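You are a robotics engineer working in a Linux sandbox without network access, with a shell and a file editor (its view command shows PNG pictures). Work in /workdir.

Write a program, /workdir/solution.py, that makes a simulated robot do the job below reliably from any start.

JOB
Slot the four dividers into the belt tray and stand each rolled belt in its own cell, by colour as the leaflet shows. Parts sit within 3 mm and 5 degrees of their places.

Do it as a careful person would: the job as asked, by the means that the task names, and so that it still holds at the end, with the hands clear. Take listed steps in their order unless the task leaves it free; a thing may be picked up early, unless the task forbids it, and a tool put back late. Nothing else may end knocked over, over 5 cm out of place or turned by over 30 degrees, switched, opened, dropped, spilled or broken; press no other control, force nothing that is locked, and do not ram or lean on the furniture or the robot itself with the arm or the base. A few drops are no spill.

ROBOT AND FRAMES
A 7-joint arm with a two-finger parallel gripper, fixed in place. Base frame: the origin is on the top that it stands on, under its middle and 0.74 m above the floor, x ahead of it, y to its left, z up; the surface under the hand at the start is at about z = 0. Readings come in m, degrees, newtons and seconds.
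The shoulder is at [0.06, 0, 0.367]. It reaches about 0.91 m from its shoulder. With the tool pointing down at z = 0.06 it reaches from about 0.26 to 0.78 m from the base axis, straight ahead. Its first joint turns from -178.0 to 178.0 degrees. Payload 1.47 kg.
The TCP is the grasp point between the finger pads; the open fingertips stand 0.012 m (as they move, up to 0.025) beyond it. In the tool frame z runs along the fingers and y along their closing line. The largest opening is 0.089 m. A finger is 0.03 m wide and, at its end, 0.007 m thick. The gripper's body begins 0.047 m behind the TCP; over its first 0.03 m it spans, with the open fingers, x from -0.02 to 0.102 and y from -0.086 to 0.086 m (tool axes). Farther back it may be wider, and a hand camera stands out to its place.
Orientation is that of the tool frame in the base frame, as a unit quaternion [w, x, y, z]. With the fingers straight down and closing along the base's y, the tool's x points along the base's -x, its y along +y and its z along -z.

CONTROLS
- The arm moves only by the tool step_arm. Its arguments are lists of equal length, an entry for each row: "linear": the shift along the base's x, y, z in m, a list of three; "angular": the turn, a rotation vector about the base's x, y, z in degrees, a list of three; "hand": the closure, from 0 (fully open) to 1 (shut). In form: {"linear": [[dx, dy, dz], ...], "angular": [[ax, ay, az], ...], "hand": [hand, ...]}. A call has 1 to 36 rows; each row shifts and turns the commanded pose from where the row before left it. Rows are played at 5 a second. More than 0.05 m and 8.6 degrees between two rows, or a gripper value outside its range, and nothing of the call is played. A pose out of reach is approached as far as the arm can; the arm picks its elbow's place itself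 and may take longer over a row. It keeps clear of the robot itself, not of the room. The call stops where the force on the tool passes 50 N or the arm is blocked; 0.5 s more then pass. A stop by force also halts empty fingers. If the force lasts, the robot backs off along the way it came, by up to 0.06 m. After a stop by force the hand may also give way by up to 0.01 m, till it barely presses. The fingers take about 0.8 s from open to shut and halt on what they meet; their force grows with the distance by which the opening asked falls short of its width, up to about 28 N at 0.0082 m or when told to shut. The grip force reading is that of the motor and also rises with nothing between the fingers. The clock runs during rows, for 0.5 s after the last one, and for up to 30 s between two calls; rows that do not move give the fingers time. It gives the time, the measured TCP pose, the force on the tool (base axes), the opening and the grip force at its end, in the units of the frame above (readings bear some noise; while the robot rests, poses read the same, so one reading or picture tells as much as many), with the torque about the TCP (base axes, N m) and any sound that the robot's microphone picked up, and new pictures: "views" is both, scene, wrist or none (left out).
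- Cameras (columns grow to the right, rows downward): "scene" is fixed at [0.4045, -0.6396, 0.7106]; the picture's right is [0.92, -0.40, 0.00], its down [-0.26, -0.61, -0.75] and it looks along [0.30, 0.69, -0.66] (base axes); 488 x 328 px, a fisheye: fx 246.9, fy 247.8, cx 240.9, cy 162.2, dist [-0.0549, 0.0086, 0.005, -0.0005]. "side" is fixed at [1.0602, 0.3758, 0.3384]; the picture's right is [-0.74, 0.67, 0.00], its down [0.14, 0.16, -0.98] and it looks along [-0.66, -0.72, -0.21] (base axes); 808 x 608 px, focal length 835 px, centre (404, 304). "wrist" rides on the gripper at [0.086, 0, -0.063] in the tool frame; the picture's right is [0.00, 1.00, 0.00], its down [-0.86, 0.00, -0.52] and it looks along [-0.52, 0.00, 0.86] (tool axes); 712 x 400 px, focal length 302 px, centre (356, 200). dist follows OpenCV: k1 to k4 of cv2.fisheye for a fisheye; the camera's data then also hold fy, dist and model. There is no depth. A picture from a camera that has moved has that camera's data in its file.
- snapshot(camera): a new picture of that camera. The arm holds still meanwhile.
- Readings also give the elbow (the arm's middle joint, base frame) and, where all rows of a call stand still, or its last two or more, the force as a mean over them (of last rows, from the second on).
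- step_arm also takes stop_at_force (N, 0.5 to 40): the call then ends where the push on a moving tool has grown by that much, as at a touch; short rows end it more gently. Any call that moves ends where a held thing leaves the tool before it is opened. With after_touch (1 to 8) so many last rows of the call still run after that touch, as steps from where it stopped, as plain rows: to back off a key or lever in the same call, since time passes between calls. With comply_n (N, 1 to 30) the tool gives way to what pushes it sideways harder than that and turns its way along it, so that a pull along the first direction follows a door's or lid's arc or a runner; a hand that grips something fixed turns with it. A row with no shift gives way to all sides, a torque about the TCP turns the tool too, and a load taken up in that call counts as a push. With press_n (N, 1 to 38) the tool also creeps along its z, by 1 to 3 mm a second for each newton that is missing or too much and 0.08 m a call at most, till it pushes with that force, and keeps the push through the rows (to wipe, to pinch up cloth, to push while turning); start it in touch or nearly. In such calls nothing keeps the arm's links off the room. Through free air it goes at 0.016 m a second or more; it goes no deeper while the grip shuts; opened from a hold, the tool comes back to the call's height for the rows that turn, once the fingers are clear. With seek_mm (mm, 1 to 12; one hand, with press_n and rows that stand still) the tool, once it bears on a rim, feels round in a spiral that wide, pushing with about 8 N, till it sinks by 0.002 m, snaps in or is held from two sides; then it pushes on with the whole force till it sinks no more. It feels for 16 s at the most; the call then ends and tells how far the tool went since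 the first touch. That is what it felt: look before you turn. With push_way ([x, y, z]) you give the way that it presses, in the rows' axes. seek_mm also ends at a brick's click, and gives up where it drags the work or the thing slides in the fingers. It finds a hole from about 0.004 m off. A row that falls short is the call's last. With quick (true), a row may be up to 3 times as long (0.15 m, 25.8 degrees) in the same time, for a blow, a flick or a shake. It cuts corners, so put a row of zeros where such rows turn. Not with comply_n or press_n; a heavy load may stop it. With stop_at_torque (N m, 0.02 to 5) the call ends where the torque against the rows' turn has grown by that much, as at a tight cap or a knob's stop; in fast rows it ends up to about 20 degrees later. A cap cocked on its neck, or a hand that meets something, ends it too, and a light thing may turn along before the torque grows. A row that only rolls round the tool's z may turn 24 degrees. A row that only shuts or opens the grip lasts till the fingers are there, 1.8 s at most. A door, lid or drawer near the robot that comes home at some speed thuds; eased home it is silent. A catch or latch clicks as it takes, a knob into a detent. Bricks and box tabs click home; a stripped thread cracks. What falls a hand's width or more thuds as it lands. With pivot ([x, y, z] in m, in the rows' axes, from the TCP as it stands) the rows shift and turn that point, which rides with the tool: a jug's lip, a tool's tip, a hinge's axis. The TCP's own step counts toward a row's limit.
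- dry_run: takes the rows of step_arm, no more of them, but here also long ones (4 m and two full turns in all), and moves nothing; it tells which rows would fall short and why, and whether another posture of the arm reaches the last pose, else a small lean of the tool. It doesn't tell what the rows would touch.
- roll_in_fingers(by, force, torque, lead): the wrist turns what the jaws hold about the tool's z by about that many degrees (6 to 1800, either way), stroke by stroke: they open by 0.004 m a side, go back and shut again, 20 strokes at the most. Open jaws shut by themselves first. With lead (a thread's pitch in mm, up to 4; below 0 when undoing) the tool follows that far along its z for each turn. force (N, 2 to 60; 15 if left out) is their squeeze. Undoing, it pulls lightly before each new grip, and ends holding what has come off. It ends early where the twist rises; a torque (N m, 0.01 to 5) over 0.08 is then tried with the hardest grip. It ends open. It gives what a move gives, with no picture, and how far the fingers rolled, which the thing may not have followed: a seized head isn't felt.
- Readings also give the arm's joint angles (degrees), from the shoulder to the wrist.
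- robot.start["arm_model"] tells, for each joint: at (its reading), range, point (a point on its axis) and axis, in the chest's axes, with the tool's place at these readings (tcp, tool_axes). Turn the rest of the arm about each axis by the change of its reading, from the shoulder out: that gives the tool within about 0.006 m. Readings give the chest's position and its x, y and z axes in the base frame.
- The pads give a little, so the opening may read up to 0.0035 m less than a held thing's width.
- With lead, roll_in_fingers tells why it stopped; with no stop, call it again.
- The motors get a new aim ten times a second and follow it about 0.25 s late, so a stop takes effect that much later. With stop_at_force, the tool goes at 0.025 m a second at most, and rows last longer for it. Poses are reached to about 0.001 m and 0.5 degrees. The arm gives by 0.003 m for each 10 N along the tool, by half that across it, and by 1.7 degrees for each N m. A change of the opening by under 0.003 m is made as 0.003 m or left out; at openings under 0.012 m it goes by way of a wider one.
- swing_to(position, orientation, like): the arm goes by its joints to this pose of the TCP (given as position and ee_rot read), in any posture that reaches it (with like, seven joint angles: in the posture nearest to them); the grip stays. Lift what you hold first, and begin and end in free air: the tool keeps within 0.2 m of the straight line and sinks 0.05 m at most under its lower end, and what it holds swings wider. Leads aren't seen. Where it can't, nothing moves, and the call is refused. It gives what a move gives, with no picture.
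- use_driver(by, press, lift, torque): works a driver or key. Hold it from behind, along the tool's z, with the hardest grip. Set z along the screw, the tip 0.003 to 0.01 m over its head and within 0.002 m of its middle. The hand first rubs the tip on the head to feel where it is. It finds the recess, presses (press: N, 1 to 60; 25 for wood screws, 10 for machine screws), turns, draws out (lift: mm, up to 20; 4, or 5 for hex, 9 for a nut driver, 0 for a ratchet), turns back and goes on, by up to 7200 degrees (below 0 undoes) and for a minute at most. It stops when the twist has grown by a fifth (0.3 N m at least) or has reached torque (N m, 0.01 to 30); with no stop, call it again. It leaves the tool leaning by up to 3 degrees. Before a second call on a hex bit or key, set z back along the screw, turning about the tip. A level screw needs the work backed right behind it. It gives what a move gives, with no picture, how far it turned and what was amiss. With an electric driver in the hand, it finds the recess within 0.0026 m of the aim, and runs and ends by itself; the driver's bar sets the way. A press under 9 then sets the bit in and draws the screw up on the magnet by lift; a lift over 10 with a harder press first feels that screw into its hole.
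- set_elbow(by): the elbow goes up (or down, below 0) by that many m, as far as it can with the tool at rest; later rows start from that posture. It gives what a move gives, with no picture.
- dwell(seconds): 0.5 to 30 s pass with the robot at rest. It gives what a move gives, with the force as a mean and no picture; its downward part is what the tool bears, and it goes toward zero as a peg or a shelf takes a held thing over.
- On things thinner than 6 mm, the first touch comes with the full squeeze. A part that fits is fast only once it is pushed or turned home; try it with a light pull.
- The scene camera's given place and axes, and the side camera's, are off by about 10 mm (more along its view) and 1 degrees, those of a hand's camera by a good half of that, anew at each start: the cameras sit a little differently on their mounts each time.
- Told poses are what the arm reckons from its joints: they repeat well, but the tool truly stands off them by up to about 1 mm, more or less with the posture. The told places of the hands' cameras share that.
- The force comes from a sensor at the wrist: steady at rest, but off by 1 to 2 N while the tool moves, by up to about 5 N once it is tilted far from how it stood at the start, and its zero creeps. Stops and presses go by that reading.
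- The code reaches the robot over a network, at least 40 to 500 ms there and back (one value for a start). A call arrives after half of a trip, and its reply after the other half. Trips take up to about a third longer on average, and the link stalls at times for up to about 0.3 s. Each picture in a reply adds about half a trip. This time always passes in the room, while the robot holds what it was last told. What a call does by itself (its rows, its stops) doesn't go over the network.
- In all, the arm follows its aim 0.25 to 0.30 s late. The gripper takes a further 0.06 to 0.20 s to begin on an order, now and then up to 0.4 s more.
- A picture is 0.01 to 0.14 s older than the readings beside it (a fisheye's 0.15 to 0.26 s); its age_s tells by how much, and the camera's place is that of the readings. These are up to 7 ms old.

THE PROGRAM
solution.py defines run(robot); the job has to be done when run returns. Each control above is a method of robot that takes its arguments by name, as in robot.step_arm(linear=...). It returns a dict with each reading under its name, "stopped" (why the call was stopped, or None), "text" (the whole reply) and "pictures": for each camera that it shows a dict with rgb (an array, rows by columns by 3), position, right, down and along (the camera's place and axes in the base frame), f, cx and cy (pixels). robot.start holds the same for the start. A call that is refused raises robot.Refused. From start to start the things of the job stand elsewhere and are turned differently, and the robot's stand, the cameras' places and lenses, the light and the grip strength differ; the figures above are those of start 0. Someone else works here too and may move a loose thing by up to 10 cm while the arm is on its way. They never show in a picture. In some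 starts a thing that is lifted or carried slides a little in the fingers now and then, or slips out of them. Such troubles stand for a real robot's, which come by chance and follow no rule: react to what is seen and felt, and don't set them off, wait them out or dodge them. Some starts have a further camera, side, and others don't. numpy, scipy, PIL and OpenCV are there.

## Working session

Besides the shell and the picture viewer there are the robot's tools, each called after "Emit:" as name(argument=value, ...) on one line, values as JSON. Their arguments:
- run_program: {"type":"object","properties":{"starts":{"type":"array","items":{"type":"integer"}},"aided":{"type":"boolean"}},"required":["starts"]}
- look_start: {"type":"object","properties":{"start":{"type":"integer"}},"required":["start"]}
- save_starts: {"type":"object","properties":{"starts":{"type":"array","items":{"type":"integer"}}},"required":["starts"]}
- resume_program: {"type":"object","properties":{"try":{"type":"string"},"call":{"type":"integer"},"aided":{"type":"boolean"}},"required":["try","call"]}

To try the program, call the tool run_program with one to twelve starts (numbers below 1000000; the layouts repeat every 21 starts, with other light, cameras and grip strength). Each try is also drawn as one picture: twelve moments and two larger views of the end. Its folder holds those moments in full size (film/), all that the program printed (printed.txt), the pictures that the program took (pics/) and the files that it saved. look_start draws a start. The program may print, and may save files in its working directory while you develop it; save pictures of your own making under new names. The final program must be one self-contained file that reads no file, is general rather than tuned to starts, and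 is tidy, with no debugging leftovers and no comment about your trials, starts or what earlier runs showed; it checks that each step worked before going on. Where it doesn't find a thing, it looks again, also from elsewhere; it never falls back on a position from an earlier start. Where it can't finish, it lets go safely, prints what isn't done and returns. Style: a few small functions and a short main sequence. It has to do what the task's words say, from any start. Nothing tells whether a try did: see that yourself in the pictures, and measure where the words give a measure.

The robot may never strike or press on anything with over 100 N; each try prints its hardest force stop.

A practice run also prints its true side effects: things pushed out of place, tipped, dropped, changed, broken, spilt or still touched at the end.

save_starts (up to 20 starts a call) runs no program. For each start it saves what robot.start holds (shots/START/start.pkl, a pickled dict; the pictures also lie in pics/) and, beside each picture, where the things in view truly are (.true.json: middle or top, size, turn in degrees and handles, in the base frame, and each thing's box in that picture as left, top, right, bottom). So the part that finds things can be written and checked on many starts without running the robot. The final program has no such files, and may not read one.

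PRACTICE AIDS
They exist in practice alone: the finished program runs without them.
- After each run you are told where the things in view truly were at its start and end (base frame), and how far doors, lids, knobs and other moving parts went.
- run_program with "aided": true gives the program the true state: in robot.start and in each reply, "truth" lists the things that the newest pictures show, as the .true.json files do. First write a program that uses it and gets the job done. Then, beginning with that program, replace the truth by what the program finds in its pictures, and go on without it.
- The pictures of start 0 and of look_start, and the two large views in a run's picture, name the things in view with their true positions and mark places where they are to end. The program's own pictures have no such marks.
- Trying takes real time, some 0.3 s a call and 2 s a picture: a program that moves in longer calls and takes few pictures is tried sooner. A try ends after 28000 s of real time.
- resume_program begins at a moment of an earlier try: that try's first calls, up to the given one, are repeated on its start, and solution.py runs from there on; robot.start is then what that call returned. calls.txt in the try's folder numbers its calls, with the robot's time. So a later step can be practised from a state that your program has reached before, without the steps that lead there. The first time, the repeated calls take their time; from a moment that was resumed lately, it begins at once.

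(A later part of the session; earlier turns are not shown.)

Emit:
run_program(starts=[120,121,122,123,124,125,126,129,131,135,137,147])

```text
start 120: the program ran to its end; ended at 90 s after 47 calls; force stops 0; side effects: none; picture: runs/015_start120/film.png
truly, at the start (base frame, m): long divider middle [0.395, 0.42, 0.025], turned -90.0 degrees; short divider middle [0.345, 0.61, 0.025], turned 0.0 degrees; short divider middle [0.345, 0.66, 0.025], turned 0.0 degrees; short divider middle [0.345, 0.71, 0.025], turned 0.0 degrees; purple belt roll middle [0.288, 0.215, 0.029], turned -150.0 degrees; brown belt roll middle [0.189, 0.694, 0.029], turned 92.0 degrees; red belt roll middle [0.369, 0.233, 0.029], turned -170.0 degrees; yellow belt roll middle [0.198, 0.181, 0.029], turned -173.0 degrees; blue belt roll middle [0.148, 0.616, 0.029], turned -79.0 degrees; green belt roll middle [0.288, 0.129, 0.029], turned -130.0 degrees; white belt roll middle [0.388, 0.106, 0.029], turned -177.0 degrees; leaflet middle [0.543, 0.37, 0.133], turned -92.0 degrees; belt tray middle [0.255, 0.42, 0.028], turned -90.0 degrees; belt board middle [0.29, 0.42, 0.01], turned -90.0 degrees
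truly, at the end (base frame, m): long divider middle [0.294, 0.393, 0.036], turned -89.0 degrees; short divider middle [0.345, 0.61, 0.025], turned 0.0 degrees; short divider middle [0.345, 0.66, 0.025], turned 0.0 degrees; short divider middle [0.345, 0.71, 0.025], turned 0.0 degrees; purple belt roll middle [0.288, 0.215, 0.029], turned -150.0 degrees; brown belt roll middle [0.189, 0.694, 0.029], turned 92.0 degrees; red belt roll middle [0.369, 0.233, 0.029], turned -170.0 degrees; yellow belt roll middle [0.198, 0.181, 0.029], turned -173.0 degrees; blue belt roll middle [0.148, 0.616, 0.029], turned -79.0 degrees; green belt roll middle [0.288, 0.129, 0.029], turned -130.0 degrees; white belt roll middle [0.388, 0.106, 0.029], turned -177.0 degrees; belt tray middle [0.255, 0.42, 0.028], turned -90.0 degrees; belt board middle [0.29, 0.42, 0.01], turned -90.0 degrees; leaflet middle [0.543, 0.37, 0.133], turned -92.0 degrees
dev stop KeyError 'truth'

start 121: the program ran to its end; ended at 152 s after 78 calls; force stops 0; side effects: none; picture: runs/015_start121/film.png
truly, at the start (base frame, m): long divider middle [0.395, 0.42, 0.025], turned -90.0 degrees; short divider middle [0.345, 0.61, 0.025], turned 0.0 degrees; short divider middle [0.345, 0.66, 0.025], turned 0.0 degrees; short divider middle [0.345, 0.71, 0.025], turned 0.0 degrees; purple belt roll middle [0.288, 0.215, 0.029], turned -150.0 degrees; brown belt roll middle [0.151, 0.713, 0.029], turned 69.0 degrees; red belt roll middle [0.378, 0.22, 0.029], turned -156.0 degrees; yellow belt roll middle [0.198, 0.181, 0.029], turned -173.0 degrees; blue belt roll middle [0.203, 0.619, 0.029], turned -138.0 degrees; green belt roll middle [0.255, 0.103, 0.029], turned -10.0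 degrees; white belt roll middle [0.378, 0.135, 0.029], turned -168.0 degrees; leaflet middle [0.537, 0.371, 0.133], turned -91.0 degrees
truly, at the end (base frame, m): long divider middle [0.255, 0.42, 0.031], turned -90.0 degrees; short divider middle [0.345, 0.61, 0.025], turned 0.0 degrees; short divider middle [0.345, 0.658, 0.025], turned 0.0 degrees; short divider middle [0.315, 0.681, 0.019], turned 0.0 degrees; purple belt roll middle [0.288, 0.215, 0.029], turned -150.0 degrees; brown belt roll middle [0.151, 0.713, 0.029], turned 69.0 degrees; red belt roll middle [0.378, 0.22, 0.029], turned -156.0 degrees; yellow belt roll middle [0.198, 0.181, 0.029], turned -173.0 degrees; blue belt roll middle [0.203, 0.619, 0.029], turned -138.0 degrees; green belt roll middle [0.255, 0.103, 0.029], turned -10.0 degrees; white belt roll middle [0.378, 0.135, 0.029], turned -168.0 degrees; belt tray middle [0.255, 0.42, 0.028], turned -90.0 degrees; belt board middle [0.29, 0.42, 0.01], turned -90.0 degrees; leaflet middle [0.537, 0.371, 0.133], turned -91.0 degrees
dev stop KeyError 'truth'

start 122: the program ran to its end; ended at 168 s after 75 calls; force stops 0; side effects: none; picture: runs/015_start122/film.png
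truly, at the start (base frame, m): long divider middle [0.395, 0.37, 0.025], turned -90.0 degrees; short divider middle [0.345, 0.56, 0.025], turned 0.0 degrees; short divider middle [0.345, 0.61, 0.025], turned 0.0 degrees; short divider middle [0.345, 0.66, 0.025], turned 0.0 degrees; purple belt roll middle [0.289, 0.182, 0.029], turned -2.0 degrees; brown belt roll middle [0.168, 0.676, 0.029], turned -71.0 degrees; red belt roll middle [0.381, 0.15, 0.029], turned 175.0 degrees; yellow belt roll middle [0.198, 0.131, 0.029], turned -173.0 degrees; blue belt roll middle [0.21, 0.56, 0.029], turned 77.0 degrees; green belt roll middle [0.277, 0.111, 0.029], turned -14.0 degrees; white belt roll middle [0.388, 0.056, 0.029], turned 21.0 degrees; leaflet middle [0.543, 0.384, 0.133], turned -88.0 degrees
truly, at the end (base frame, m): long divider middle [0.255, 0.37, 0.031], turned -90.0 degrees; short divider middle [0.345, 0.56, 0.025], turned 0.0 degrees; short divider middle [0.345, 0.61, 0.025], turned 0.0 degrees; short divider middle [0.333, 0.627, 0.02], turned 0.0 degrees; purple belt roll middle [0.289, 0.182, 0.029], turned -2.0 degrees; brown belt roll middle [0.168, 0.676, 0.029], turned -71.0 degrees; red belt roll middle [0.381, 0.15, 0.029], turned 175.0 degrees; yellow belt roll middle [0.198, 0.131, 0.029], turned -173.0 degrees; blue belt roll middle [0.21, 0.56, 0.029], turned 77.0 degrees; green belt roll middle [0.277, 0.111, 0.029], turned -14.0 degrees; white belt roll middle [0.388, 0.056, 0.029], turned 21.0 degrees; belt tray middle [0.255, 0.37, 0.028], turned -90.0 degrees; belt board middle [0.29, 0.37, 0.01], turned -90.0 degrees; leaflet middle [0.543, 0.384, 0.133], turned -88.0 degrees
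dev stop KeyError 'truth'

start 123: the program ran to its end; ended at 178 s after 79 calls; force stops 0; side effects: none; picture: runs/015_start123/film.png
truly, at the start (base frame, m): long divider middle [0.42, -0.395, 0.025], turned 180.0 degrees; short divider middle [0.61, -0.345, 0.025], turned -90.0 degrees; short divider middle [0.66, -0.345, 0.025], turned -90.0 degrees; short divider middle [0.71, -0.345, 0.025], turned -90.0 degrees; purple belt roll middle [0.215, -0.288, 0.029], turned 120.0 degrees; brown belt roll middle [0.721, -0.135, 0.026], turned 6.0 degrees; red belt roll middle [0.22, -0.378, 0.029], turned 114.0 degrees; yellow belt roll middle [0.181, -0.198, 0.029], turned 97.0 degrees; blue belt roll middle [0.628, -0.186, 0.029], turned -102.0 degrees; green belt roll middle [0.123, -0.322, 0.029], turned 177.0 degrees; white belt roll middle [0.122, -0.414, 0.029], turned 52.0 degrees; belt tray middle [0.42, -0.255, 0.028], turned 180.0 degrees; belt board middle [0.42, -0.29, 0.01], turned 180.0 degrees; leaflet middle [0.42, -0.535, 0.133], turned 180.0 degrees
truly, at the end (base frame, m): long divider middle [0.42, -0.256, 0.031], turned 180.0 degrees; short divider middle [0.61, -0.345, 0.025], turned -90.0 degrees; short divider middle [0.642, -0.337, 0.019], turned -90.0 degrees; short divider middle [0.71, -0.345, 0.025], turned -90.0 degrees; purple belt roll middle [0.215, -0.288, 0.029], turned 120.0 degrees; brown belt roll middle [0.721, -0.135, 0.026], turned 6.0 degrees; red belt roll middle [0.22, -0.378, 0.029], turned 114.0 degrees; yellow belt roll middle [0.181, -0.198, 0.029], turned 97.0 degrees; blue belt roll middle [0.628, -0.186, 0.029], turned -102.0 degrees; green belt roll middle [0.123, -0.322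, 0.029], turned 177.0 degrees; white belt roll middle [0.122, -0.414, 0.029], turned 52.0 degrees; belt tray middle [0.42, -0.255, 0.028], turned 180.0 degrees; belt board middle [0.42, -0.29, 0.01], turned 180.0 degrees; leaflet middle [0.42, -0.535, 0.133], turned 180.0 degrees
dev stop KeyError 'truth'

start 124: the program ran to its end; ended at 101 s after 45 calls; force stops 0; side effects: none; picture: runs/015_start124/film.png
truly, at the start (base frame, m): long divider middle [0.395, 0.37, 0.025], turned -90.0 degrees; short divider middle [0.345, 0.56, 0.025], turned 0.0 degrees; short divider middle [0.345, 0.61, 0.025], turned 0.0 degrees; short divider middle [0.345, 0.66, 0.025], turned 0.0 degrees; purple belt roll middle [0.288, 0.165, 0.029], turned -150.0 degrees; brown belt roll middle [0.165, 0.667, 0.029], turned -56.0 degrees; red belt roll middle [0.378, 0.17, 0.029], turned -156.0 degrees; yellow belt roll middle [0.198, 0.131, 0.029], turned -173.0 degrees; blue belt roll middle [0.203, 0.569, 0.029], turned -138.0 degrees; green belt roll middle [0.273, 0.067, 0.029], turned 131.0 degrees; white belt roll middle [0.378, 0.085, 0.029], turned -168.0 degrees; belt tray middle [0.255, 0.37, 0.028], turned -90.0 degrees; belt board middle [0.29, 0.37, 0.01], turned -90.0 degrees
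truly, at the end (base frame, m): long divider middle [0.296, 0.337, 0.047], turned -88.0 degrees; short divider middle [0.345, 0.56, 0.025], turned 0.0 degrees; short divider middle [0.345, 0.61, 0.025], turned 0.0 degrees; short divider middle [0.345, 0.66, 0.025], turned 0.0 degrees; purple belt roll middle [0.288, 0.165, 0.029], turned -150.0 degrees; brown belt roll middle [0.165, 0.667, 0.029], turned -56.0 degrees; red belt roll middle [0.378, 0.17, 0.029], turned -156.0 degrees; yellow belt roll middle [0.198, 0.131, 0.029], turned -173.0 degrees; blue belt roll middle [0.203, 0.569, 0.029], turned -138.0 degrees; green belt roll middle [0.273, 0.067, 0.029], turned 131.0 degrees; white belt roll middle [0.378, 0.085, 0.029], turned -168.0 degrees; belt tray middle [0.255, 0.37, 0.028], turned -90.0 degrees; belt board middle [0.29, 0.37, 0.01], turned -90.0 degrees; leaflet middle [0.543, 0.356, 0.133], turned -92.0 degrees
dev stop KeyError 'truth'

start 125: the program ran to its end; ended at 208 s after 120 calls; force stops 0; side effects: none; picture: runs/015_start125/film.png
truly, at the start (base frame, m): long divider middle [0.395, 0.42, 0.025], turned -90.0 degrees; short divider middle [0.345, 0.61, 0.025], turned 0.0 degrees; short divider middle [0.345, 0.66, 0.025], turned 0.0 degrees; short divider middle [0.345, 0.71, 0.025], turned 0.0 degrees; purple belt roll middle [0.288, 0.215, 0.029], turned -150.0 degrees; brown belt roll middle [0.175, 0.7, 0.029], turned 172.0 degrees; red belt roll middle [0.378, 0.22, 0.029], turned -156.0 degrees; yellow belt roll middle [0.213, 0.232, 0.029], turned 83.0 degrees; blue belt roll middle [0.163, 0.623, 0.029], turned 157.0 degrees; green belt roll middle [0.288, 0.129, 0.029], turned -130.0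 degrees; white belt roll middle [0.38, 0.105, 0.029], turned -169.0 degrees; belt tray middle [0.255, 0.42, 0.028], turned -90.0 degrees; belt board middle [0.29, 0.42, 0.01], turned -90.0 degrees; leaflet middle [0.535, 0.42, 0.133], turned -90.0 degrees
truly, at the end (base frame, m): long divider middle [0.255, 0.42, 0.031], turned -90.0 degrees; short divider middle [0.345, 0.61, 0.025], turned 0.0 degrees; short divider middle [0.303, 0.573, 0.024], turned -1.0 degrees; short divider middle [0.255, 0.489, 0.031], turned 0.0 degrees; purple belt roll middle [0.288, 0.215, 0.029], turned -150.0 degrees; brown belt roll middle [0.175, 0.7, 0.029], turned 172.0 degrees; red belt roll middle [0.378, 0.22, 0.029], turned -156.0 degrees; yellow belt roll middle [0.213, 0.232, 0.029], turned 83.0 degrees; blue belt roll middle [0.163, 0.623, 0.029], turned 157.0 degrees; green belt roll middle [0.288, 0.129, 0.029], turned -130.0 degrees; white belt roll middle [0.38, 0.105, 0.029], turned -169.0 degrees; belt tray middle [0.255, 0.42, 0.028], turned -90.0 degrees; belt board middle [0.29, 0.42, 0.01], turned -90.0 degrees; leaflet middle [0.535, 0.42, 0.133], turned -90.0 degrees
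Going on, as the views of the tray don't agree.
dev stop KeyError 'truth'

start 126: the program ran to its end; ended at 130 s after 70 calls; force stops 0; side effects: none; picture: runs/015_start126/film.png
truly, at the start (base frame, m): long divider middle [0.42, -0.395, 0.025], turned 180.0 degrees; short divider middle [0.61, -0.345, 0.025], turned -90.0 degrees; short divider middle [0.66, -0.345, 0.025], turned -90.0 degrees; short divider middle [0.71, -0.345, 0.025], turned -90.0 degrees; purple belt roll middle [0.215, -0.288, 0.029], turned 120.0 degrees; brown belt roll middle [0.715, -0.181, 0.029], turned 24.0 degrees; red belt roll middle [0.238, -0.387, 0.029], turned -169.0 degrees; yellow belt roll middle [0.181, -0.198, 0.029], turned 97.0 degrees; blue belt roll middle [0.611, -0.168, 0.029], turned -173.0 degrees; green belt roll middle [0.105, -0.299, 0.029], turned 130.0 degrees; white belt roll middle [0.135, -0.398, 0.029], turned -110.0 degrees; belt tray middle [0.42, -0.255, 0.028], turned 180.0 degrees; belt board middle [0.42, -0.29, 0.01], turned 180.0 degrees; leaflet middle [0.42, -0.535, 0.133], turned 180.0 degrees
truly, at the end (base frame, m): long divider middle [0.421, -0.255, 0.031], turned -180.0 degrees; short divider middle [0.61, -0.345, 0.025], turned -90.0 degrees; short divider middle [0.66, -0.345, 0.025], turned -90.0 degrees; short divider middle [0.499, -0.228, 0.048], turned -86.0 degrees; purple belt roll middle [0.215, -0.288, 0.029], turned 120.0 degrees; brown belt roll middle [0.715, -0.181, 0.029], turned 24.0 degrees; red belt roll middle [0.238, -0.387, 0.029], turned -169.0 degrees; yellow belt roll middle [0.181, -0.198, 0.029], turned 97.0 degrees; blue belt roll middle [0.611, -0.168, 0.029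], turned -173.0 degrees; green belt roll middle [0.105, -0.299, 0.029], turned 130.0 degrees; white belt roll middle [0.135, -0.398, 0.029], turned -110.0 degrees; belt tray middle [0.42, -0.255, 0.028], turned 180.0 degrees; belt board middle [0.42, -0.29, 0.01], turned 180.0 degrees; leaflet middle [0.42, -0.535, 0.133], turned 180.0 degrees
dev stop KeyError 'truth'

start 129: the program ran to its end; ended at 89 s after 42 calls; force stops 0; side effects: none; picture: runs/015_start129/film.png
truly, at the start (base frame, m): long divider middle [0.576, 0.018, 0.025], turned -135.0 degrees; short divider middle [0.675, 0.188, 0.025], turned -45.0 degrees; short divider middle [0.711, 0.223, 0.025], turned -45.0 degrees; short divider middle [0.746, 0.258, 0.025], turned -45.0 degrees; purple belt roll middle [0.356, -0.052, 0.029], turned 165.0 degrees; brown belt roll middle [0.601, 0.409, 0.026], turned -124.0 degrees; red belt roll middle [0.423, -0.112, 0.029], turned 159.0 degrees; yellow belt roll middle [0.268, -0.012, 0.029], turned 142.0 degrees; blue belt roll middle [0.581, 0.295, 0.029], turned 177.0 degrees; green belt roll middle [0.295, -0.112, 0.029], turned -175.0 degrees; white belt roll middle [0.366, -0.208, 0.029], turned -92.0 degrees; belt tray middle [0.477, 0.117, 0.028], turned -135.0 degrees; belt board middle [0.502, 0.092, 0.01], turned -135.0 degrees
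truly, at the end (base frame, m): long divider middle [0.575, 0.017, 0.025], turned -135.0 degrees; short divider middle [0.675, 0.188, 0.025], turned -45.0 degrees; short divider middle [0.711, 0.223, 0.025], turned -45.0 degrees; short divider middle [0.746, 0.258, 0.025], turned -45.0 degrees; purple belt roll middle [0.356, -0.052, 0.029], turned 165.0 degrees; brown belt roll middle [0.601, 0.409, 0.026], turned -124.0 degrees; red belt roll middle [0.423, -0.112, 0.029], turned 159.0 degrees; yellow belt roll middle [0.268, -0.012, 0.029], turned 142.0 degrees; blue belt roll middle [0.581, 0.295, 0.029], turned 177.0 degrees; green belt roll middle [0.295, -0.112, 0.029], turned -175.0 degrees; white belt roll middle [0.366, -0.208, 0.029], turned -92.0 degrees; leaflet middle [0.675, -0.081, 0.133], turned -135.0 degrees; belt board middle [0.502, 0.092, 0.01], turned -135.0 degrees; belt tray middle [0.477, 0.117, 0.028], turned -135.0 degrees
dev stop KeyError 'truth'

start 131: the program ran to its end; ended at 87 s after 46 calls; force stops 0; side effects: none; picture: runs/015_start131/film.png
truly, at the start (base frame, m): long divider middle [0.395, 0.42, 0.025], turned -90.0 degrees; short divider middle [0.345, 0.61, 0.025], turned 0.0 degrees; short divider middle [0.345, 0.66, 0.025], turned 0.0 degrees; short divider middle [0.345, 0.71, 0.025], turned 0.0 degrees; purple belt roll middle [0.282, 0.2, 0.029], turned 32.0 degrees; brown belt roll middle [0.196, 0.713, 0.029], turned -22.0 degrees; red belt roll middle [0.396, 0.211, 0.029], turned 92.0 degrees; yellow belt roll middle [0.198, 0.181, 0.029], turned -173.0 degrees; blue belt roll middle [0.154, 0.628, 0.029], turned 98.0 degrees; green belt roll middle [0.275, 0.114, 0.029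], turned 52.0 degrees; white belt roll middle [0.368, 0.11, 0.029], turned -104.0 degrees; leaflet middle [0.539, 0.414, 0.133], turned -89.0 degrees; belt board middle [0.29, 0.42, 0.01], turned -90.0 degrees; belt tray middle [0.255, 0.42, 0.028], turned -90.0 degrees
truly, at the end (base frame, m): long divider middle [0.266, 0.38, 0.048], turned -90.0 degrees; short divider middle [0.345, 0.61, 0.025], turned 0.0 degrees; short divider middle [0.345, 0.66, 0.025], turned 0.0 degrees; short divider middle [0.345, 0.71, 0.025], turned 0.0 degrees; purple belt roll middle [0.282, 0.2, 0.029], turned 32.0 degrees; brown belt roll middle [0.196, 0.713, 0.029], turned -22.0 degrees; red belt roll middle [0.396, 0.211, 0.029], turned 92.0 degrees; yellow belt roll middle [0.198, 0.181, 0.029], turned -173.0 degrees; blue belt roll middle [0.154, 0.628, 0.029], turned 98.0 degrees; green belt roll middle [0.275, 0.114, 0.029], turned 52.0 degrees; white belt roll middle [0.368, 0.11, 0.029], turned -104.0 degrees; belt tray middle [0.255, 0.42, 0.028], turned -90.0 degrees; belt board middle [0.29, 0.42, 0.01], turned -90.0 degrees; leaflet middle [0.539, 0.414, 0.133], turned -89.0 degrees
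dev stop KeyError 'truth'

start 135: the program ran to its end; ended at 89 s after 40 calls; force stops 0; side effects: none; picture: runs/015_start135/film.png
truly, at the start (base frame, m): long divider middle [0.576, 0.018, 0.025], turned -135.0 degrees; short divider middle [0.675, 0.188, 0.025], turned -45.0 degrees; short divider middle [0.711, 0.223, 0.025], turned -45.0 degrees; short divider middle [0.746, 0.258, 0.025], turned -45.0 degrees; purple belt roll middle [0.357, -0.03, 0.029], turned 29.0 degrees; brown belt roll middle [0.638, 0.371, 0.029], turned 6.0 degrees; red belt roll middle [0.423, -0.112, 0.029], turned 159.0 degrees; yellow belt roll middle [0.268, -0.012, 0.029], turned 142.0 degrees; blue belt roll middle [0.581, 0.295, 0.029], turned 177.0 degrees; green belt roll middle [0.234, -0.09, 0.029], turned -64.0 degrees; white belt roll middle [0.363, -0.171, 0.029], turned 148.0 degrees; belt tray middle [0.477, 0.117, 0.028], turned -135.0 degrees; belt board middle [0.502, 0.092, 0.01], turned -135.0 degrees
truly, at the end (base frame, m): long divider middle [0.576, 0.017, 0.025], turned -135.0 degrees; short divider middle [0.675, 0.188, 0.025], turned -45.0 degrees; short divider middle [0.711, 0.223, 0.025], turned -45.0 degrees; short divider middle [0.746, 0.258, 0.025], turned -45.0 degrees; purple belt roll middle [0.357, -0.03, 0.029], turned 29.0 degrees; brown belt roll middle [0.638, 0.371, 0.029], turned 6.0 degrees; red belt roll middle [0.423, -0.112, 0.029], turned 159.0 degrees; yellow belt roll middle [0.268, -0.012, 0.029], turned 142.0 degrees; blue belt roll middle [0.581, 0.295, 0.029], turned 177.0 degrees; green belt roll middle [0.234, -0.09, 0.029], turned -64.0 degrees; white belt roll middle [0.363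, -0.171, 0.029], turned 148.0 degrees; leaflet middle [0.675, -0.081, 0.133], turned -135.0 degrees; belt board middle [0.502, 0.092, 0.01], turned -135.0 degrees; belt tray middle [0.477, 0.117, 0.028], turned -135.0 degrees
dev stop KeyError 'truth'

start 137: the program ran to its end; ended at 282 s after 178 calls; force stops 0; side effects: none; picture: runs/015_start137/film.png
truly, at the start (base frame, m): long divider middle [0.42, -0.395, 0.025], turned 180.0 degrees; short divider middle [0.61, -0.345, 0.025], turned -90.0 degrees; short divider middle [0.66, -0.345, 0.025], turned -90.0 degrees; short divider middle [0.71, -0.345, 0.025], turned -90.0 degrees; purple belt roll middle [0.215, -0.288, 0.029], turned 120.0 degrees; brown belt roll middle [0.733, -0.208, 0.029], turned -66.0 degrees; red belt roll middle [0.22, -0.378, 0.029], turned 114.0 degrees; yellow belt roll middle [0.181, -0.198, 0.029], turned 97.0 degrees; blue belt roll middle [0.619, -0.203, 0.029], turned 132.0 degrees; green belt roll middle [0.129, -0.288, 0.029], turned 140.0 degrees; white belt roll middle [0.114, -0.403, 0.029], turned 123.0 degrees; belt tray middle [0.42, -0.255, 0.028], turned 180.0 degrees; belt board middle [0.42, -0.29, 0.01], turned 180.0 degrees
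truly, at the end (base frame, m): long divider middle [0.42, -0.255, 0.031], turned -180.0 degrees; short divider middle [0.489, -0.255, 0.031], turned 90.0 degrees; short divider middle [0.351, -0.255, 0.031], turned -90.0 degrees; short divider middle [0.42, -0.256, 0.031], turned -90.0 degrees; purple belt roll middle [0.523, -0.288, 0.035], turned 119.0 degrees; brown belt roll middle [0.628, -0.298, 0.036], turned -47.0 degrees; red belt roll middle [0.22, -0.378, 0.029], turned 114.0 degrees; yellow belt roll middle [0.181, -0.198, 0.029], turned 97.0 degrees; blue belt roll middle [0.619, -0.203, 0.029], turned 132.0 degrees; green belt roll middle [0.129, -0.288, 0.029], turned 140.0 degrees; white belt roll middle [0.114, -0.403, 0.029], turned 123.0 degrees; belt tray middle [0.42, -0.255, 0.028], turned -180.0 degrees; belt board middle [0.42, -0.29, 0.01], turned 180.0 degrees; leaflet middle [0.42, -0.535, 0.133], turned 180.0 degrees
dev stop KeyError 'truth'

start 147: the program ran to its end; ended at 316 s after 195 calls; force stops 0; side effects: none; picture: runs/015_start147/film.png
truly, at the start (base frame, m): long divider middle [0.42, -0.395, 0.025], turned 180.0 degrees; short divider middle [0.61, -0.345, 0.025], turned -90.0 degrees; short divider middle [0.66, -0.345, 0.025], turned -90.0 degrees; short divider middle [0.71, -0.345, 0.025], turned -90.0 degrees; purple belt roll middle [0.215, -0.288, 0.029], turned 120.0 degrees; brown belt roll middle [0.715, -0.181, 0.029], turned 24.0 degrees; red belt roll middle [0.238, -0.387, 0.029], turned -169.0 degrees; yellow belt roll middle [0.181, -0.198, 0.029], turned 97.0 degrees; blue belt roll middle [0.611, -0.168, 0.029], turned -173.0 degrees; green belt roll middle [0.105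, -0.299, 0.029], turned 130.0 degrees; white belt roll middle [0.135, -0.398, 0.029], turned -110.0 degrees; belt tray middle [0.42, -0.255, 0.028], turned 180.0 degrees; belt board middle [0.42, -0.29, 0.01], turned 180.0 degrees; leaflet middle [0.42, -0.535, 0.133], turned 180.0 degrees
truly, at the end (base frame, m): long divider middle [0.42, -0.255, 0.031], turned 180.0 degrees; short divider middle [0.351, -0.255, 0.031], turned 90.0 degrees; short divider middle [0.42, -0.255, 0.031], turned -90.0 degrees; short divider middle [0.489, -0.256, 0.031], turned -90.0 degrees; purple belt roll middle [0.523, -0.288, 0.035], turned 121.0 degrees; brown belt roll middle [0.555, -0.245, 0.063], turned 86.0 degrees; red belt roll middle [0.238, -0.387, 0.029], turned -169.0 degrees; yellow belt roll middle [0.181, -0.198, 0.029], turned 97.0 degrees; blue belt roll middle [0.611, -0.168, 0.029], turned -173.0 degrees; green belt roll middle [0.105, -0.299, 0.029], turned 130.0 degrees; white belt roll middle [0.135, -0.398, 0.029], turned -110.0 degrees; belt tray middle [0.42, -0.255, 0.028], turned 180.0 degrees; belt board middle [0.42, -0.29, 0.01], turned 180.0 degrees; leaflet middle [0.42, -0.535, 0.133], turned 180.0 degrees
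dev stop KeyError 'truth'
```

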